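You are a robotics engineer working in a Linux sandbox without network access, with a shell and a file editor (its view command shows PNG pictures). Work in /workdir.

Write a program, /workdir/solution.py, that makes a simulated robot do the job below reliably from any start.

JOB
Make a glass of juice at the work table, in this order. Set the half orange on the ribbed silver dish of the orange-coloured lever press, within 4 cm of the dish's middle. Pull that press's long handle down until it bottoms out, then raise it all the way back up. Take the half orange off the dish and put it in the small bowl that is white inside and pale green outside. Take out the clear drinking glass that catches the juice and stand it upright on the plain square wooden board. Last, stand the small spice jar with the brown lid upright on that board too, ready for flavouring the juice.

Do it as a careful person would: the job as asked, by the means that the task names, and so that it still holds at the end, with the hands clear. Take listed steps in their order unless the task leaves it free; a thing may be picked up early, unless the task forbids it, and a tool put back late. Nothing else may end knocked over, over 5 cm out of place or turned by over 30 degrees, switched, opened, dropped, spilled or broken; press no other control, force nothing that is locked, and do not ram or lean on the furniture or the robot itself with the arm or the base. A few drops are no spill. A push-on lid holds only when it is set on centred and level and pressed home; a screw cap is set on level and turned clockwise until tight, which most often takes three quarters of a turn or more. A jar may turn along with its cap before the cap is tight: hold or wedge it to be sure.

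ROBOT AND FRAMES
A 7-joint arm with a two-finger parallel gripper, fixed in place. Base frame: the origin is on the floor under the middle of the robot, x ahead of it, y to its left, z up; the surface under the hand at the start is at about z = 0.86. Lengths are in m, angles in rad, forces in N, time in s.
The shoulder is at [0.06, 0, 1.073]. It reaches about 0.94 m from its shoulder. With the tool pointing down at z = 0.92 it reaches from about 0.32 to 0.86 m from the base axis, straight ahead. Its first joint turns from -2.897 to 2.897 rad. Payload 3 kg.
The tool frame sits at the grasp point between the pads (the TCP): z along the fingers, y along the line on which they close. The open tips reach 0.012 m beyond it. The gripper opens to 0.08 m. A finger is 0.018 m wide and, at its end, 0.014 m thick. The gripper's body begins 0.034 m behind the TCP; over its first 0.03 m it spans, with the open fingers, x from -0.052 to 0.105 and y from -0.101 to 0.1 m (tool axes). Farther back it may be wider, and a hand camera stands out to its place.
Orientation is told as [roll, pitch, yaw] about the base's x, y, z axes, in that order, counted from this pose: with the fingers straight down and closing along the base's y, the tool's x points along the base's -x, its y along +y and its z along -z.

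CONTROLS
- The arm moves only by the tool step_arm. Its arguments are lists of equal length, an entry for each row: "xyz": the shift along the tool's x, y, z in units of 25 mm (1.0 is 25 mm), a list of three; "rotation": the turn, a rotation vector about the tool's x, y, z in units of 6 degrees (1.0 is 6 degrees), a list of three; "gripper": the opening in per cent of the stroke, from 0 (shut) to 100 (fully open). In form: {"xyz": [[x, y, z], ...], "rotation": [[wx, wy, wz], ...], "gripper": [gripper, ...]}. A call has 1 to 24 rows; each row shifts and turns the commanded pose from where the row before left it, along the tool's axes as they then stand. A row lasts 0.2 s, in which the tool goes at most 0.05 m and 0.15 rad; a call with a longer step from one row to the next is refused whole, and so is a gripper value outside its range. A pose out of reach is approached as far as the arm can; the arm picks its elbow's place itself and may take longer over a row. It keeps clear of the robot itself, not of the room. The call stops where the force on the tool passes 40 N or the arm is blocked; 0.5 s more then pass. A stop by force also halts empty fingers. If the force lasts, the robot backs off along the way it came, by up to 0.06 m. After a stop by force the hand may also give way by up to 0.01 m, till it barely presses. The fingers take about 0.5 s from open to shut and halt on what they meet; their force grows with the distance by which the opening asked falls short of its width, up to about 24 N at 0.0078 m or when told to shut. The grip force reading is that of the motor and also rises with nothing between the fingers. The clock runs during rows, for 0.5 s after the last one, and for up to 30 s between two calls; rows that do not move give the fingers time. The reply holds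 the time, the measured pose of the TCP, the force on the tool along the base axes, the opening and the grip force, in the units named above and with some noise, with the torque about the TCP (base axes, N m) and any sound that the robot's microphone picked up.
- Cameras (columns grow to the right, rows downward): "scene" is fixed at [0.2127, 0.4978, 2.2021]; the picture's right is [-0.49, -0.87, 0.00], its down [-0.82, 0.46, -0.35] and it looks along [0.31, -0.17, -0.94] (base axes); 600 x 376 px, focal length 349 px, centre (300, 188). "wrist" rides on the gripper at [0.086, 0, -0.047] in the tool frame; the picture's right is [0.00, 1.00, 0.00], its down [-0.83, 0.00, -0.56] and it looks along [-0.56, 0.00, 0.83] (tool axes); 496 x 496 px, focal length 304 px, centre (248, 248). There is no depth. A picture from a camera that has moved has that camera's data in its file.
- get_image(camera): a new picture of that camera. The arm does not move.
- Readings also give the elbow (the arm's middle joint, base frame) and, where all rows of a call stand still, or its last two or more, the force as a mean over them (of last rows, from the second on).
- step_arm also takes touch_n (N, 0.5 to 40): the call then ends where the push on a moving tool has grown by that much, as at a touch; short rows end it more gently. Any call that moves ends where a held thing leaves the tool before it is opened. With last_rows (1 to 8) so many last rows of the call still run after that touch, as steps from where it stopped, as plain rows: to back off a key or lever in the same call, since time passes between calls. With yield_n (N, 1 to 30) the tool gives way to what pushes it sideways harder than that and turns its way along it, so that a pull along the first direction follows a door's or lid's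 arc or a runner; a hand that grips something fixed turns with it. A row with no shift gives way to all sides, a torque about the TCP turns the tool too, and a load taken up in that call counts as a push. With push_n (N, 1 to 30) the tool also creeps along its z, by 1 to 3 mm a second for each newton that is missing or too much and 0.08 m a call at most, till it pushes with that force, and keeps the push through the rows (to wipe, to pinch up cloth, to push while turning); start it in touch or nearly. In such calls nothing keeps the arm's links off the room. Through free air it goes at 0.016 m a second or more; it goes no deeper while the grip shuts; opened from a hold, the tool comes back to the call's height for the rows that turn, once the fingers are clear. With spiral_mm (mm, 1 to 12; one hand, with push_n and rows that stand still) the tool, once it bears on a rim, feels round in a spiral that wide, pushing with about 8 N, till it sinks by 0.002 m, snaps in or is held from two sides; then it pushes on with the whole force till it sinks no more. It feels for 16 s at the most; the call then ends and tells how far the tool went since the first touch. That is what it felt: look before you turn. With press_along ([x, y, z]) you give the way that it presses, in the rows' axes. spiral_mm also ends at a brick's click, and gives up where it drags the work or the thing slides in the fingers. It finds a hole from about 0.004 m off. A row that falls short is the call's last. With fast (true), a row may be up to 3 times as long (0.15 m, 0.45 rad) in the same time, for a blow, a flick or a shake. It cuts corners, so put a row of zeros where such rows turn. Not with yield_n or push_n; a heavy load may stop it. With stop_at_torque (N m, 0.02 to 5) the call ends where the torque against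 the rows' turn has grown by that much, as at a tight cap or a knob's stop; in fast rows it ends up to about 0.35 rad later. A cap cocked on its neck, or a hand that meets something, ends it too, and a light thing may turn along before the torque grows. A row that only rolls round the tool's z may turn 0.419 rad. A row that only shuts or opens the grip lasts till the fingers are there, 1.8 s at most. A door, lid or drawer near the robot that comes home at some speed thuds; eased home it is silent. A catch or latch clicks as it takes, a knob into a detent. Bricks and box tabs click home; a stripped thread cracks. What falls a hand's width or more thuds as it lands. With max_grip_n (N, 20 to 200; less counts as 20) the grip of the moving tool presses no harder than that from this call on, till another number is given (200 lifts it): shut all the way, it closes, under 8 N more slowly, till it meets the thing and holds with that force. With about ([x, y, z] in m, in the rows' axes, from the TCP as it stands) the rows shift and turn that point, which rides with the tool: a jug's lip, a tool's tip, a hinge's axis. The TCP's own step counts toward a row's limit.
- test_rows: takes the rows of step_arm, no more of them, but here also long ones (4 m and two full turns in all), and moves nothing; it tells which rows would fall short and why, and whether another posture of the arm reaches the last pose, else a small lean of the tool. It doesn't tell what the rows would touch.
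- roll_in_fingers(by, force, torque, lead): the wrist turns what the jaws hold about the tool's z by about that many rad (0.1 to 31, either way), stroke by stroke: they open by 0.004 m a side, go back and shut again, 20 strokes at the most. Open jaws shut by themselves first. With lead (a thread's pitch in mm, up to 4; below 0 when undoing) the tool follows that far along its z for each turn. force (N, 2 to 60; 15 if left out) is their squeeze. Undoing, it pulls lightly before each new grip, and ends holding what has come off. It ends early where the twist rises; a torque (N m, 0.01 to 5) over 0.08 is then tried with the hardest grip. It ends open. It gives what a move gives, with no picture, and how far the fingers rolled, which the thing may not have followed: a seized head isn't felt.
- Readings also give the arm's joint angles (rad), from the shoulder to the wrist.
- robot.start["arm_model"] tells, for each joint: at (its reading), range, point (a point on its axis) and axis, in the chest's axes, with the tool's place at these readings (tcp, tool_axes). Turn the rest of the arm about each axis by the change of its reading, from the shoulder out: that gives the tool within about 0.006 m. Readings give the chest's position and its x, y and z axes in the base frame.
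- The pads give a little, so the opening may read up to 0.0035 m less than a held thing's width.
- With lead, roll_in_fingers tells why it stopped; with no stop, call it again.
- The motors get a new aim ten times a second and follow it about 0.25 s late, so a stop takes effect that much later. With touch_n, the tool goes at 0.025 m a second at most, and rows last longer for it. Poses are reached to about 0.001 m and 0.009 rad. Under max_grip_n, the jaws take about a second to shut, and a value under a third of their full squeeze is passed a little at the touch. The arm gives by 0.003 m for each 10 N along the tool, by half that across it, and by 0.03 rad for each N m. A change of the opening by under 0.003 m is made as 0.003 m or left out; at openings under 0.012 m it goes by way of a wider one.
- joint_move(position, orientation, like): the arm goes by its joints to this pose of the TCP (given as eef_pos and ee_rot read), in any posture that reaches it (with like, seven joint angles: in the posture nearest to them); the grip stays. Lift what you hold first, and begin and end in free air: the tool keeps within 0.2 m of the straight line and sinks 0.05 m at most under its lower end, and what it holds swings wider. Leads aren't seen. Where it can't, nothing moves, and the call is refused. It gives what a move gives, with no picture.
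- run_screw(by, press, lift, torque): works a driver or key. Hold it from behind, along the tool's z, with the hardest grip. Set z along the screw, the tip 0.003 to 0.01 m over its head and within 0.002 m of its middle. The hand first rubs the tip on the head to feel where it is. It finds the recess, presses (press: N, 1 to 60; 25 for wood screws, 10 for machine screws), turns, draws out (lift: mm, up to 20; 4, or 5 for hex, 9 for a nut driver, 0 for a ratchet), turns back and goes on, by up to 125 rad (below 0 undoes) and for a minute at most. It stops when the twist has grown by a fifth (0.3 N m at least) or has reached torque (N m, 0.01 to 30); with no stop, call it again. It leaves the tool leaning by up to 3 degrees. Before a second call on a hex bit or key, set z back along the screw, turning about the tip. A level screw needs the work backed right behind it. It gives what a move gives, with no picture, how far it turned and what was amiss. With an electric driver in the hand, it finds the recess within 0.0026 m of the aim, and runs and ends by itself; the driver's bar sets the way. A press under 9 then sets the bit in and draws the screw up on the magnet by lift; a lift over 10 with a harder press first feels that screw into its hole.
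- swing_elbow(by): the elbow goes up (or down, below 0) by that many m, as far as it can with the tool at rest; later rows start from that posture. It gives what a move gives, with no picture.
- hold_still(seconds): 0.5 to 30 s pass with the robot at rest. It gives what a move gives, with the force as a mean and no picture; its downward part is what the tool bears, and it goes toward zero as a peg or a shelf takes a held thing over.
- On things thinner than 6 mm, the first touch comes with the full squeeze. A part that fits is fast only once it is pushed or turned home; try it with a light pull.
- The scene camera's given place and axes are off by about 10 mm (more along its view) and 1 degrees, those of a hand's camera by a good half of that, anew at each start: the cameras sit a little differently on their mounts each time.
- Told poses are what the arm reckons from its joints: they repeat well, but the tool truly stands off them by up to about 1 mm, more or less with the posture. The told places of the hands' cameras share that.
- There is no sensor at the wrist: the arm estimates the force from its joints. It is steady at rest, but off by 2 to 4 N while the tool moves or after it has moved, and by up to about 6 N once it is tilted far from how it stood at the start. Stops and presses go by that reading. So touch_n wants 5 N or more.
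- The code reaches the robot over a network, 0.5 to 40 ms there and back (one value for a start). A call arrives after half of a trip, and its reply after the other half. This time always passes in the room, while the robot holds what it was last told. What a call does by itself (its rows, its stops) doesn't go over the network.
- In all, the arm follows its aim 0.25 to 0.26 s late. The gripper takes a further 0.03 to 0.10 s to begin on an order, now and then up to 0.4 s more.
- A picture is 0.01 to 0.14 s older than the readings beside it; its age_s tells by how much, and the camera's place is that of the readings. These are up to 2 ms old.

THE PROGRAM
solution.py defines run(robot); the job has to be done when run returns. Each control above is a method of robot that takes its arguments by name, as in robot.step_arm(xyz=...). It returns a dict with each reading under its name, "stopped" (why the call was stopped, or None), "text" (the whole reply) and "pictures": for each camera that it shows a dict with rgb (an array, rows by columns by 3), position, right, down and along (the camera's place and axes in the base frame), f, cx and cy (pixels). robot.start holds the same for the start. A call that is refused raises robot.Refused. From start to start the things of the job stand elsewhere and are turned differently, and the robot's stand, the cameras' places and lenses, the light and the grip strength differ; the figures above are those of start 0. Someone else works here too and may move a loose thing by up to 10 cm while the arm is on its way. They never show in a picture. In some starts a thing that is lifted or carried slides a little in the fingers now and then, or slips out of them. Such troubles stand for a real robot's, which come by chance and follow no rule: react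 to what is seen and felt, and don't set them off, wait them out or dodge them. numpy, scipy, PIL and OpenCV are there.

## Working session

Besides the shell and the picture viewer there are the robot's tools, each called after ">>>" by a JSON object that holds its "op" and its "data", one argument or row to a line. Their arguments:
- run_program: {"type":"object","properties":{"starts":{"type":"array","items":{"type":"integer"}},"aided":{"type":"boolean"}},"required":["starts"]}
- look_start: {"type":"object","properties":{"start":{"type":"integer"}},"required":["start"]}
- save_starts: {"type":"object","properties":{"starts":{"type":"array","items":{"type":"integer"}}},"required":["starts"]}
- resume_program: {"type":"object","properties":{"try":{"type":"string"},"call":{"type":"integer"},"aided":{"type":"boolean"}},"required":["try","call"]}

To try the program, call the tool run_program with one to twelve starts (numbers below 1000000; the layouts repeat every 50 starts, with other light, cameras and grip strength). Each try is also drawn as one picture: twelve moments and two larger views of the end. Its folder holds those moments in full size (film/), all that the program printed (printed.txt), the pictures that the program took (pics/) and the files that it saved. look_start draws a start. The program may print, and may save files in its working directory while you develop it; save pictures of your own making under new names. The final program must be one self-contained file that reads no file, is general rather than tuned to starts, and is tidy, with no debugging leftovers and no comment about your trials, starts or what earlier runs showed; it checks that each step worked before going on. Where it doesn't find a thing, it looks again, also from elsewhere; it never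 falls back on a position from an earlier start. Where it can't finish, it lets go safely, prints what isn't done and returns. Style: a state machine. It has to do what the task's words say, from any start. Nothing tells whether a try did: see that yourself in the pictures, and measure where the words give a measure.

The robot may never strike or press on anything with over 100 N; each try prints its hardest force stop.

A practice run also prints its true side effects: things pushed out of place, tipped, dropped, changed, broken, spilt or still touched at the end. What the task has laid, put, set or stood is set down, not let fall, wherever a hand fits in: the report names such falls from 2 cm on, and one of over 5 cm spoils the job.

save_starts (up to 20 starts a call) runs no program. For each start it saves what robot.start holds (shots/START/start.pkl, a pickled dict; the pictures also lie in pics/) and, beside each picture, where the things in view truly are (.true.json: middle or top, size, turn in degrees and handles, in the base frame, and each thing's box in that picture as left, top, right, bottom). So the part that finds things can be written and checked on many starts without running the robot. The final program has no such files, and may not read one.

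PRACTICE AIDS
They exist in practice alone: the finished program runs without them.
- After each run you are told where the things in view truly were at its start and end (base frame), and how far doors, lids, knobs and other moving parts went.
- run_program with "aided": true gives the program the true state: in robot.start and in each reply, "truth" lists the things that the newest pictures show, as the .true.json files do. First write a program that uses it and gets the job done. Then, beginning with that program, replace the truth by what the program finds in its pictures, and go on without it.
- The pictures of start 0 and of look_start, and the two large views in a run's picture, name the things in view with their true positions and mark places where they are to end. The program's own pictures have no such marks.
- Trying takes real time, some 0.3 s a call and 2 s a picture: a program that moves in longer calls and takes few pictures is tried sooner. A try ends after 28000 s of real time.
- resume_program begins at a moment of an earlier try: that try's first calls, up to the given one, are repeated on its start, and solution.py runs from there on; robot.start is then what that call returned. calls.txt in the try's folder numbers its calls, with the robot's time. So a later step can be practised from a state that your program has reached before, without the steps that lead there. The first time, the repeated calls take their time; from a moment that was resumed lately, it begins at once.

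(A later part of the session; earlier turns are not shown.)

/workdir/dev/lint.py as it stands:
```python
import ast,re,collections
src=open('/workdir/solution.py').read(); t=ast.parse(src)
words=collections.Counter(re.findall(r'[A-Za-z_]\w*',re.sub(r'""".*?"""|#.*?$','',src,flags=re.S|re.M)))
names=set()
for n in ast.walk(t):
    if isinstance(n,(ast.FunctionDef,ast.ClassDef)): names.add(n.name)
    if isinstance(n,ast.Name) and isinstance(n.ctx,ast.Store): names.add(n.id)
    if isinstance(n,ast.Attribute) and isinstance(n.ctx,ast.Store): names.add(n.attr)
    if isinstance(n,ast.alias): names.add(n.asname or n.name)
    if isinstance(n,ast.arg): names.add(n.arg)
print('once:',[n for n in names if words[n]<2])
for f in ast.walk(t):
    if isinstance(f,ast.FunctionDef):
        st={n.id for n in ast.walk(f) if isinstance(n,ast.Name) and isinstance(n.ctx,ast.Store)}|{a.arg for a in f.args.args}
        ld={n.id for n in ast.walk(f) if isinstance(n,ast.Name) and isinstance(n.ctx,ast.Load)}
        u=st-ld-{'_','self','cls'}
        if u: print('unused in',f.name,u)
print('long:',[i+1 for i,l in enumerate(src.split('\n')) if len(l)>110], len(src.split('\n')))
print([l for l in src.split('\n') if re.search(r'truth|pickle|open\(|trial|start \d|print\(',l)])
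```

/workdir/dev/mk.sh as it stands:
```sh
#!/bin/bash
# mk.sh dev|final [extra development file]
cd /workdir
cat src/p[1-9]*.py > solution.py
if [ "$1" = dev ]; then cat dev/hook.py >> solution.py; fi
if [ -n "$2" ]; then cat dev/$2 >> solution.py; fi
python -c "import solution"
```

```bash
cd /workdir && cat src/p7_job*
```

```text
# ---------------------------------------------------------------------------------------------
# The job
# ---------------------------------------------------------------------------------------------
ORANGE_PITCH = 70 * DEG     # leaning back, the hand fits between the dish and the raised lever
ORANGE_GRIP = 0.0155        # height of the grip above the cut face
PEEL_GRIP = 0.017           # higher on the pressed half, so that it hangs deep into the bowl
GLASS_PITCH = 170 * DEG     # nearly level, with the camera on top
GLASS_GRIP = 0.081
GLASS_AHEAD = 0.004         # of the grip, so that the rim is clear of the palm
JAR_SLIDE = 0.04            # that the jar may sink in the fingers before its lid holds it
SQUEEZE_FORCE = 27.0
SPOT_OFFSET = 0.047         # from the board's middle to where a thing is stood


def handle_frame(press, angle):
    """The tool pose whose fingers straddle the press's handle from the right-hand side, with the
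    lever pulled forward by the given angle."""
    back, left = compass(press.heading), compass(press.heading + np.pi / 2)
    swing = Rotation.from_rotvec(-angle * left).as_matrix()
    along_handle = swing @ (0.276 * back + 0.961 * UP)
    slant = max(0.0, 25 * DEG - 0.4 * angle)
    fingers = np.cos(slant) * left + np.sin(slant) * np.cross(left, along_handle)
    point = press.holds(HINGE) + swing @ (0.110 * back + 0.242 * UP)
    axes = unit([along_handle, np.cross(fingers, along_handle), fingers]).T
    return Frame(point + 0.002 * fingers, axes)


def inspection_pose(press):
    """From here the hand camera sees the plinth, the dish and the raised lever's cup."""
    return Pose(press.local(-0.15, 0, DISH_TOP + 0.14), press.heading, 76 * DEG)


def glass_pose(foot, heading, height):
    """The hand's pose at a glass that it comes to along a heading."""
    return Pose(foot + height * UP - GLASS_AHEAD * compass(heading), heading + np.pi, GLASS_PITCH)


def jar_grip(pitch):
    """Height of the grip that takes the jar's body and leaves the lid clear of the palm."""
    lean = abs(pitch - np.pi / 2)
    return JAR_HEIGHT - (0.032 - LID_RADIUS * np.sin(lean)) / np.cos(lean)


class Job(Worker):
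    """A state machine. Each state does one step and checks it; what is then known of the things
    decides the next state."""
    TRIES = 8

    def __init__(self, robot):
        super().__init__(robot)
        self.troubles = (Trouble, robot.Refused, ValueError, LookupError)  # also unusable pictures
        self.pressed = False
        self.checked = False
        self.held_up = []  # poses in the bowl that the hand did not get down to

    def run(self):
        state, visits = self.survey, Counter()
        while state is not None:
            visits[state] += 1
            if visits[state] > self.TRIES:
                self.give_up()
                return
            try:
                state()
                state = self.next_state()
            except self.troubles as trouble:
                print(f"{state.__name__}: {trouble}")
                state = self.recover

    def next_state(self):
        if self.eyes.table_tone is None:
            return self.survey
        if self.missing:
            return self.search
        if self.held == "orange":
            return self.fill_bowl if self.pressed else self.load_press
        if self.held:
            return self.stand_glass if self.held == "glass" else self.stand_jar
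        if not self.pressed:
            return self.squeeze if self.orange_on_dish(0.012) else self.take_orange
        if not self.orange_in_bowl():
            return self.take_orange
        if not self.stands_on_board("glass"):
            return self.take_glass
        if not self.stands_on_board("jar"):
            return self.take_jar
        return None if self.checked else self.final_check

    def knows(self, *names):
        return all(name in self.places and name not in self.missing for name in names)

    def orange_near(self, name, distance):
        return (self.knows("orange", name)
                and gap(self.places["orange"].point, self.places[name].point) < distance)

    def orange_on_dish(self, distance=DISH_RADIUS + 0.015):
        """Whether it lies there on its cut face, within a distance of the middle."""
        orange = self.places.get("orange")
        return self.orange_near("press", distance) and orange.point[2] > DISH_TOP - 0.01 and not orange.fallen

    def orange_in_bowl(self):
        return self.orange_near("bowl", 0.035)

    def stands_on_board(self, name):
        return (self.knows(name, "board") and not self.places[name].fallen
                and self.places["board"].covers(BOARD_EDGE, self.places[name].point, margin=0.018))

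    # ----- finding things --------------------------------------------------------------------
    def survey(self):
        """Looks over the whole table, calibrates the camera and finds the things of the job."""
        triples = self.sweep([56, 27, -2, -32, -64], 0.46)
        self.eyes.calibrate(triples)
        for views in triples:
            self.room.add_view(views[1])
        for name in ("press", "board", "bowl", "orange", "jar"):
            if not self.find(name, sum(triples, [])):
                self.missing.append(name)

    def find(self, name, views, near=None):
        place = self.eyes.find(name, views, near)
        if place:
            self.room.note(name, place)
        return place

    def search(self):
        """Looks for a missing thing round its last place from several sides, then everywhere."""
        name, headings = self.missing[0], []
        while name in self.places and len(headings) < 3:
            near = self.places[name]
            if self.find(name, self.look_at(near.point, headings), near):
                self.missing.remove(name)
                return
            headings.append(self.arm.pose.heading)
        for bearings, radius in (([70, 42, 13, -17, -48, -80], 0.40), ([60, 30, 0, -30, -60], 0.52)):
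            if not self.held:
                triples = self.sweep(bearings, radius)
                for views in triples:
                    self.eyes.measure_depth(views)
                if self.find(name, sum(triples, [])):
                    self.missing.remove(name)
                    return
        raise Trouble(f"the {name} is nowhere to be seen")

    def inspect_press(self):
        """Looks at the press from the front and renews its place."""
        pose = inspection_pose(self.places["press"])
        if np.linalg.norm(pose.point - self.arm.point) > 0.03:
            self.go_to(pose)
        self.arm.raise_elbow()
        view = self.eyes.look()
        self.see("press", view)
        return view

    # ----- the half orange and the press -----------------------------------------------------
    def take_orange(self):
        """Takes the half orange from the dish, or from wherever else it lies."""
        height = PEEL_GRIP if self.pressed else ORANGE_GRIP
        if self.orange_on_dish():
            self.see("orange", self.inspect_press())
            orange, press = self.places["orange"], self.places["press"]
            pose = Pose(orange.point + height * UP, press.heading, ORANGE_PITCH)
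            above = pose.shifted(0.028 * UP)
            self.move([above.shifted(0.02 * UP - 0.11 * compass(pose.heading))])
        else:
            above, pose = self.arrive("orange", self.orange_approaches(height), ("orange",))
        fallen = self.places["orange"].fallen
        self.close_in(above, stride=0.02)
        self.watch("orange")
        self.close_in(pose, to_touch=True, stride=0.004, touch_n=7)
        self.grasp("orange", 20, (0.058, 0.078))
        if fallen:
            self.level_pitch, self.grip_height = pose.pitch - np.pi, ORANGE_RADIUS - self.grip_height
        self.back_out()

    def orange_approaches(self, height):
        """From above where there is room, else from the side. A half that lies cut face up and
        has yet to be pressed is taken at a low angle, so that the wrist can turn it over."""
        orange, options = self.places["orange"], []
        pitches = {70: 0, 100: 1.5, 125: 2}
        if orange.fallen:
            height, pitches = ORANGE_RADIUS - 0.002, {150: 2, **(pitches if self.pressed else {})}
        for turn, (pitch, penalty) in product(TURNS, pitches.items()):
            pose = Pose(orange.point + height * UP, bearing(orange.point) + turn, pitch * DEG)
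            pose = pose.backed(0.003 if pitch == 150 else 0)
            # Should the half slip out, it goes the way that the fingers point.
            penalty += 0.1 * abs(turn) + 4 * self.room.brink(pose.backed(-0.25).point)
            options.append(([pose.shifted(0.08 * UP), pose.shifted(0.04 * UP), pose], penalty))
            if pitch > 120:
                options.append(([pose.backed(0.11), pose.backed(0.06), pose], penalty + 0.2))
        return options

    def load_press(self):
        """Sets the half orange on the middle of the dish. If the hand cannot hold it level there,
        it is set on its edge, from where it settles on its cut face."""
        press, pitch = self.places["press"], np.clip(self.level_pitch, 20 * DEG, ORANGE_PITCH)
        tilt = abs(pitch - self.level_pitch)
        height = self.grip_height * np.cos(tilt) + ORANGE_RADIUS * np.sin(tilt)
        pose = Pose(at_height(press.point, DISH_TOP + height), press.heading, pitch)
        above = pose.shifted(0.028 * UP)
        self.go_to(above.shifted(0.01 * UP - 0.12 * compass(press.heading)))
        self.close_in(above, stride=0.015)
        self.set_down(pose.shifted(0.0015 * UP))  # the tips stay clear of the dish's ribs
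        self.let_go(at_height(press.point, DISH_TOP))
        self.back_out()
        self.see("orange", self.inspect_press())

    def squeeze(self):
        """Pulls the handle down as far as it goes, lets the juice run and raises the handle."""
        first = int(self.eyes.lever_angle(self.inspect_press()) / (3 * DEG))
        arm, press = self.arm, self.places["press"]
        arc = [handle_frame(press, angle) for angle in np.arange(0, 91, 3) * DEG]
        beside = arc[first].backed(0.07)
        for frame in (arm.pose.at(DISH_TOP + 0.3), beside.shifted(-0.12 * compass(press.heading)), beside):
            self.close_in(frame)
        self.close_in(arc[first], stride=0.005, touch_n=8)
        arm.set_opening(0.032)
        arm.follow(arc[first:], stride=0.016)
        reached = arm.nearest(arc)
        bottomed = reached >= len(arc) - 5 and self.bear_down()
        arm.follow(arc[reached::-1], stride=0.016)
        arm.follow([handle_frame(press, -1.0 * DEG)], stride=0.003)
        arm.set_opening(STROKE)
        self.back_out()
        if not bottomed:
            raise Trouble("the handle did not bottom out")
        if self.eyes.lever_angle(self.inspect_press()) > 5 * DEG:
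            raise Trouble("the handle is not all the way up")
        self.pressed = True

    def bear_down(self):
        """Pushes the handle on in small steps; tells whether it came to stand under the full push."""
        arm = self.arm
        sign = -np.sign(arm.axes[2, 1])
        down, idle, push = sign * arm.axes[:, 1], arm.force, 0.0
        for _ in range(30):
            step = np.clip(0.0004 * (SQUEEZE_FORCE - push), 0.001, 0.004 if push < 15 else 0.002)
            arm.step([np.array([0, sign * step / 0.025, 0, 0, 0, 0])])
            push = (idle - arm.force) @ down
            if push > SQUEEZE_FORCE - 0.5:
                arm.rest(5)
                return True
        return False

    def bowl_approaches(self):
        """Into the middle of the bowl. Where something overhangs it, the hand comes in flat and
        stays back, with the half just inside the near rim."""
        rim, options = self.places["bowl"].point + BOWL_HEIGHT * UP, []
        for turn, pitch in product(np.arange(-110, 195, 10) * DEG,
                                   np.array([35, 45, 55, 70, 85, 100, 115, 130]) * DEG):
            middle, tilt = Pose(rim, bearing(rim) + turn, pitch), ORANGE_PITCH - pitch
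            ahead, poses = compass(middle.heading), []
            if pitch > 40 * DEG:
                poses.append((middle.shifted((0.013 * np.cos(pitch) ** 2 - 0.0055) * UP), 0))
            if pitch < 60 * DEG:
                poses.append((middle.shifted(0.012 * UP - (0.011 + PEEL_GRIP * np.sin(tilt)) * ahead), 2))
            for pose, penalty in poses:
                above = pose.shifted(0.022 * UP - 0.015 * np.sin(max(tilt, 0)) * ahead)
                penalty += tilt ** 2 + 0.2 * (1 - np.cos(turn))
                penalty += sum(2 * (pitch == other.pitch) + 2 * (ahead @ compass(other.heading) > 0.96)
                               for other in self.held_up)
                options.append(([above.backed(0.095), above, pose], penalty))
        return options

    def fill_bowl(self):
        """Lowers the pressed half into the bowl as far as the fingers fit, and lets go."""
        arm = self.arm
        above, pose = self.arrive("bowl", self.bowl_approaches(), ("bowl",))
        self.close_in(above, stride=0.01)
        if pose.pitch > 60 * DEG:  # a flatter hand has its camera level with the rim
            self.watch("bowl")
        self.close_in(pose, to_touch=True, stride=0.003, touch_n=6)
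        if arm.point[2] > pose.point[2] + 0.012 + 0.002 * len(self.held_up):
            self.held_up.append(pose)
            raise Trouble("the hand is held up over the bowl")
        if arm.stopped:
            self.move([arm.pose.shifted(0.002 * UP)])
        width = arm.width
        for _ in range(5):  # the bowl leaves the fingers little room to open
            arm.set_opening(width + 0.0042)
            arm.set_opening(width - 0.0015)
            if not arm.holds_something():
                break
            arm.travel([arm.pose.shifted(0.003 * UP)])
        self.let_go(at_height(self.places["bowl"].point, BOWL_SEAT), arm.opening)
        self.back_out()
        arm.set_opening(STROKE)
        if not self.eyes.sees_orange_in_bowl(self.watch("bowl")):
            self.miss("orange")

    # ----- the glass and the jar -------------------------------------------------------------
    def take_glass(self):
        """Takes the glass by its upper part, from the side, and draws it out."""
        glass, press, options = self.places["glass"].point, self.places["press"], []
        in_press = gap(glass, press.point) < 0.04
        for turn in np.arange(-55 if in_press else -90, 1, 5) * DEG:
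            heading = (press.heading if in_press else bearing(glass)) + turn
            pose = glass_pose(glass, heading, GLASS_GRIP)
            options.append(([pose.shifted(-back * compass(heading)) for back in (0.11, 0.06, 0)], 0))
        before, pose = self.arrive("glass", options, ("glass", "dish", "press") if in_press else ("glass",))
        self.close_in(before, stride=0.02)
        self.watch("glass")
        self.close_in(pose, stride=0.005, touch_n=7)
        self.grasp("glass", 200, (0.058, 0.072))
        self.trail = [self.trail[0].shifted(0.025 * UP)] + [p.shifted(0.006 * UP) for p in self.taken_by]
        self.back_out()

    def stand_glass(self):
        """Looks at the board from where the glass does not hide it, then stands the glass there."""
        self.see("board", *self.look_at(self.places["board"].point))
        board, options = self.places["board"].point, []
        for side, turn in product(np.arange(-90, 91, 45) * DEG, np.arange(-90, 1, 10) * DEG):
            spot = board + SPOT_OFFSET * compass(bearing(board) + side)
            heading = bearing(board) + turn
            pose = glass_pose(spot, heading, self.grip_height)
            approach = [pose.shifted(0.06 * UP - 0.12 * compass(heading)), pose.shifted(0.03 * UP), pose]
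            if "jar" not in self.places or gap(spot, self.places["jar"].point) > 0.075:
                options.append((approach, 0.2 * abs(side)))
        start, above, pose = self.go_to_best(options)
        ahead = -compass(pose.heading)
        self.close_in(above, stride=0.015)
        self.set_down(pose, 0.015)
        self.let_go(at_height(pose.point + GLASS_AHEAD * ahead, BOARD_TOP))
        self.trail = [start, self.arm.pose.shifted(-0.06 * ahead)]
        self.back_out()
        self.see("glass", self.eyes.look())

    def take_jar(self):
        """Takes the jar by its body, at a lean from which it can be stood on the board."""
        jar, poses = self.places["jar"], []
        if jar.fallen:
            for turn, pitch, level in ((0, 70 * DEG, 160 * DEG), (np.pi, 135 * DEG, 45 * DEG)):
                grip = jar.holds([LID_MIDDLE - jar_grip(level), 0, JAR_RADIUS])
                poses.append((Pose(grip, jar.heading + turn, pitch), 0))
        else:
            far = gap(self.places["board"].point, ARM_AXIS) > 0.76
            pitches = {72: 0, 90: 2} if far else {72: 0.5, 90: 0}
            for turn, (pitch, penalty) in product(TURNS, pitches.items()):
                pose = Pose(jar.point + jar_grip(pitch * DEG) * UP, bearing(jar.point) + turn, pitch * DEG)
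                poses.append((pose, penalty + 0.1 * abs(turn)))
        options = [([pose.shifted(0.09 * UP), pose.shifted(0.05 * UP), pose], penalty)
                   for pose, penalty in poses]
        above, pose = self.arrive("jar", options, ("jar",))
        self.close_in(above, stride=0.02)
        self.watch("jar")
        self.close_in(pose, to_touch=True, stride=0.005, touch_n=7)
        self.grasp("jar", 200, (0.036, 0.05))
        if jar.fallen:
            self.level_pitch += np.pi / 2 * np.sign(np.pi / 2 - pose.pitch)
            self.grip_height = jar_grip(self.level_pitch)
        slide = -JAR_SLIDE * Pose(jar.point, 0.0, self.level_pitch).axes[2]
        self.arm.load = np.r_[self.arm.load, self.arm.load + [*slide, 0]]
        self.back_out()

    def stand_jar(self):
        options = []
        for side, turn in product(np.arange(0, 360, 30) * DEG, TURNS):
            spot = self.places["board"].point + SPOT_OFFSET * compass(side)
            pose = Pose(spot + self.grip_height * UP, bearing(spot) + turn, self.level_pitch)
            if gap(spot, self.places["glass"].point) > 0.075:
                options.append(([pose.shifted(0.09 * UP), pose], 0.1 * abs(turn)))
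        _, pose = self.go_to_best(options)
        self.set_down(pose, 0.015)
        self.let_go(at_height(pose.point, BOARD_TOP), 0.062)
        self.back_out()
        self.arm.set_opening(STROKE)
        self.see("jar", self.eyes.look())

    def final_check(self):
        """Sees from well above that glass and jar stand on the board."""
        views = self.look_at(self.places["board"].point)
        for name in ("board", "glass", "jar"):
            self.see(name, *views)
        self.checked = self.stands_on_board("glass") and self.stands_on_board("jar")

    # ----- trouble ---------------------------------------------------------------------------
    def recover(self):
        """Brings the hand back into free air; a thing that has left it has to be looked for."""
        arm = self.arm
        if self.held and not arm.holds_something():
            self.missing.append(self.held)
            self.let_go(at_height(arm.point, self.room.ground(arm.point)))
        elif not self.held and arm.opening == 0:
            arm.set_opening(STROKE)
        self.back_out()
        if not self.held:
            arm.set_opening(STROKE)

    def give_up(self):
        """Puts a held thing back where it was taken and tells what is left undone."""
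        try:
            self.recover()
            if self.held:
                *way_in, pose = self.taken_by
                self.go_to(way_in[0])
                for on_the_way in way_in[1:]:
                    self.close_in(on_the_way.shifted(0.006 * UP), stride=0.012)
                self.close_in(pose.shifted(0.006 * UP), to_touch=True, stride=0.003, touch_n=6)
                self.close_in(pose, to_touch=True, stride=0.0012, touch_n=6)
                self.let_go(pose.point - self.grip_height * UP)
                self.back_out()
        except self.troubles as trouble:
            print(f"give_up: {trouble}")
        steps = {"pressing the half orange": self.pressed,
                 "putting it in the bowl": self.pressed and self.orange_in_bowl(),
                 "standing the glass on the board": self.stands_on_board("glass"),
                 "standing the jar on the board": self.stands_on_board("jar"),
                 "the final check": self.checked}
        print("Not done: " + ", ".join(step for step, done in steps.items() if not done))


def run(robot):
    Job(robot).run()
```

```bash
cd /workdir && cat src/p6_hands*
```

```text
# ---------------------------------------------------------------------------------------------
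# Looking at things, taking them and setting them down
# ---------------------------------------------------------------------------------------------
TURNS = np.arange(-105, 200, 15) * DEG  # headings that the wrist can take, from the arm's bearing


def triple(middle):
    """Three poses a few centimetres apart, whose pictures give depth."""
    return [middle.shifted(-0.05 * compass(middle.heading + np.pi / 2)), middle,
            middle.shifted(0.05 * compass(middle.heading))]


class Worker:
    """The skills that the job is made of. Each raises Trouble where it fails."""

    def __init__(self, robot):
        self.arm = Arm(robot)
        self.room = Room()
        self.places = self.room.places
        self.eyes = Eyes(self.arm, self.room)
        self.planner = Planner(self.arm, self.room)
        self.trail = []         # the poses by which the hand came in from free air
        self.missing = []       # things that have to be looked for
        self.doubted = {}       # where things were thought to be when a poor view set off a search
        self.held = None
        self.level_pitch = 0.0  # the hand's pitch at which the held thing is the right way up
        self.grip_height = 0.0  # of the grip above the held thing's foot, at that pitch
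        self.taken_by = []      # the poses by which the held thing was reached

    # ----- moving ----------------------------------------------------------------------------
    def move(self, poses, to_touch=False, **options):
        """Moves through poses. A thing that has only shifted in the fingers is carried on."""
        arm = self.arm
        for _ in range(3):
            first, stopped = arm.pose, arm.travel(poses, **options)
            if self.held and not arm.holds_something():
                raise Trouble(f"the {self.held} has left the fingers")
            if not stopped:
                return
            if "left the tool" not in stopped:
                if to_touch and not arm.short:
                    return
                raise Blocked(stopped)
            way = np.array([pose.point for pose in [first] + poses])
            away, legs = np.linalg.norm(way - arm.point, axis=1), np.linalg.norm(np.diff(way.T), axis=0)
            poses = poses[np.argmin(away[:-1] + away[1:] - legs):]  # on from the leg that the arm is on
        raise Trouble(stopped)

    def go_to_best(self, options, without=()):
        """Goes by a free way to the first pose of the best of the (approach, penalty) options."""
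        approach, way = self.planner.choose(*zip(*options), without)
        try:
            self.move(way, stride=self.planner.stride)
        except Blocked:
            self.planner.blocked = np.r_[self.planner.blocked, [self.arm.point]]
            raise
        return approach

    def go_to(self, pose):
        self.go_to_best([([pose, pose], 0)])

    def close_in(self, pose, **options):
        """Moves on among things and remembers the way back."""
        self.trail.append(self.arm.pose)
        self.move([pose], **options)

    def back_out(self):
        try:
            if self.trail:
                self.move(self.trail[::-1], stride=0.018)
            self.trail = []
        except Trouble:
            self.trail = self.trail[:self.arm.nearest(self.trail) + 1]
            if self.arm.short:
                self.step_aside()
            raise

    def step_aside(self):
        """Where the way back is out of reach, moves it and the hand a little to one side."""
        raised, sides = self.arm.pose.shifted(0.03 * UP), 0.03 * compass(np.arange(0, 360, 45) * DEG)
        for side in sorted(sides, key=lambda side: -self.planner.room_at(raised.shifted(side))):
            if self.arm.reaches([raised.shifted(side)]):
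                self.trail = [pose.shifted(side) for pose in self.trail]
                self.move([raised.shifted(side)], stride=0.004, touch_n=8)
                return

    # ----- looking ---------------------------------------------------------------------------
    def views_from(self, poses):
        views = []
        for pose in poses:
            self.move([pose])
            views.append(self.eyes.look())
        return views

    def sweep(self, bearings, radius):
        """Triples of views from high above the table."""
        stations = [triple(Pose.for_camera(ARM_AXIS + radius * compass(heading) + 1.44 * UP,
                                           heading + 170 * DEG, 136 * DEG))
                    for heading in np.array(bearings) * DEG]
        if bearing(self.arm.point) < 0:
            stations.reverse()
        triples = []
        for station in stations:
            if len(self.room.points):
                self.go_to(station[0])
                self.arm.raise_elbow()
            triples.append(self.views_from(station))
        return triples

    def look_at(self, point, avoid=()):
        """A triple of views of a point and what is round it, from none of the headings to avoid."""
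        pitches = [self.taken_by[-1].pitch] if self.held else np.array([105, 130, 150]) * DEG
        options = []
        for turn, pitch, (distance, penalty) in product(TURNS, pitches, ((0.42, 0), (0.34, 1.5))):
            heading = bearing(point) + turn
            sight = Pose(point, heading, pitch - 20 * DEG).axes[:, 2]
            pose = Pose.for_camera(point - distance * sight, heading, pitch)
            penalty += 3 * sum(np.cos(heading - other) > 0.6 for other in avoid)
            options.append((triple(pose), penalty + 2 * bool(self.held) * self.room.brink(pose.point)))
        views = self.views_from(self.go_to_best(options))
        self.eyes.measure_depth(views)
        return views

    def miss(self, name):
        self.missing.append(name)
        raise Trouble(f"the {name} is not where it was")

    def see(self, name, *views):
        """Renews a thing's place from views of it and tells by how much that has changed."""
        place, belief = self.eyes.recheck(name, views)
        if belief < 1:
            self.doubt(name)
            return np.zeros(3)
        shift = place.point - self.places[name].point
        self.room.note(name, place)
        return shift

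    def watch(self, name):
        """A glance from close by, where only part of the thing may show, that it is still there."""
        view = self.eyes.look()
        place, belief = self.eyes.recheck(name, [view])
        if belief < 0.7 or gap(place.point, self.places[name].point) > 0.012:
            self.doubt(name)
        return view

    def doubt(self, name):
        """A poor view sets off a search, but not again if that bears the thing's place out."""
        point = self.places[name].point
        if name not in self.doubted or gap(self.doubted[name], point) > 0.012:
            self.doubted[name] = point
            self.miss(name)

    def arrive(self, name, options, without=()):
        """Goes to where work on a thing begins and aims the rest of the approach by a look at it."""
        approach = self.go_to_best(options, without)
        shift = self.see(name, self.eyes.look())
        if np.linalg.norm(shift) > 0.015:
            raise Trouble(f"the {name} has shifted")
        return [pose.shifted(shift) for pose in approach[1:]]

    # ----- handling --------------------------------------------------------------------------
    def grasp(self, name, force, widths):
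        """Closes on a thing at the hand's present pose."""
        arm, place = self.arm, self.places[name]
        arm.set_opening(0.0, max_grip_n=force)
        if not widths[0] < arm.width < widths[1]:
            self.miss(name)
        arm.load = np.array([(*(middle - arm.point) @ arm.axes, radius)
                             for middle, radius in self.room.filling(name)])
        self.held, self.level_pitch, self.grip_height = name, arm.pose.pitch, arm.point[2] - place.point[2]
        self.taken_by = self.trail + [arm.pose]
        del self.places[name]

    def set_down(self, pose, deeper=0.0):
        """Lowers the held thing until it stands, which is early if it has slid in the fingers."""
        self.close_in(pose.shifted(0.02 * UP), to_touch=True, stride=0.004, touch_n=7)
        if self.arm.stopped:
            self.move([self.arm.pose.shifted(0.005 * UP)], stride=0.004)
        self.close_in(pose.shifted(-deeper * UP), to_touch=True, stride=0.0012, touch_n=6)

    def let_go(self, foot, opening=STROKE):
        self.arm.set_opening(opening)
        self.room.note(self.held, Place(foot))
        self.held, self.doubted, self.arm.load = None, {}, NO_LOAD
```

```bash
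cd /workdir && bash dev/mk.sh final && python dev/lint.py; wc -l solution.py; grep -n -i -E "truth|open\(|pickle|\.save|imwrite|start [0-9]|debug|TODO" solution.py; cp solution.py dev/final_b.py; diff dev/final_043.py solution.py
```

```text
once: []
unused in stereo_points {'cost'}
long: [] 1668
['                print(f"{state.__name__}: {trouble}")', '            print(f"give_up: {trouble}")', '        print("Not done: " + ", ".join(step for step, done in steps.items() if not done))']
1667 solution.py
808c808,811
<         points = [footed(point) for point in points] + (self.room.seats() if name == "orange" else [])
---
>         points = [footed(point) for point in points]
>         for seat, off in self.room.seats() if name == "orange" else []:
>             beside, = likely_points(looks, views, seat, (off, off), self.table_tone, count=1)
>             points += [seat, at_height(beside, seat[2])]
923,925c926,928
<         """Where the foot of the half orange is when it lies on the dish or in the bowl."""
<         return [at_height(self.places[name].point, z)
<                 for name, z in (("press", DISH_TOP), ("bowl", BOWL_SEAT)) if name in self.places]
---
>         """Where the foot of the half orange is on the dish or in the bowl, and how far off it may be."""
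>         seats = ("press", DISH_TOP, DISH_RADIUS), ("bowl", BOWL_SEAT, 0.015)
>         return [(at_height(self.places[name].point, z), off) for name, z, off in seats if name in self.places]
1240c1243
<     def set_down(self, pose, deeper):
---
>     def set_down(self, pose, deeper=0.0):
1348c1351
<     def orange_on_dish(self, distance=DISH_RADIUS):
---
>     def orange_on_dish(self, distance=DISH_RADIUS + 0.015):
1454c1457
<         self.set_down(pose, 0.002)
---
>         self.set_down(pose.shifted(0.0015 * UP))  # the tips stay clear of the dish's ribs
```

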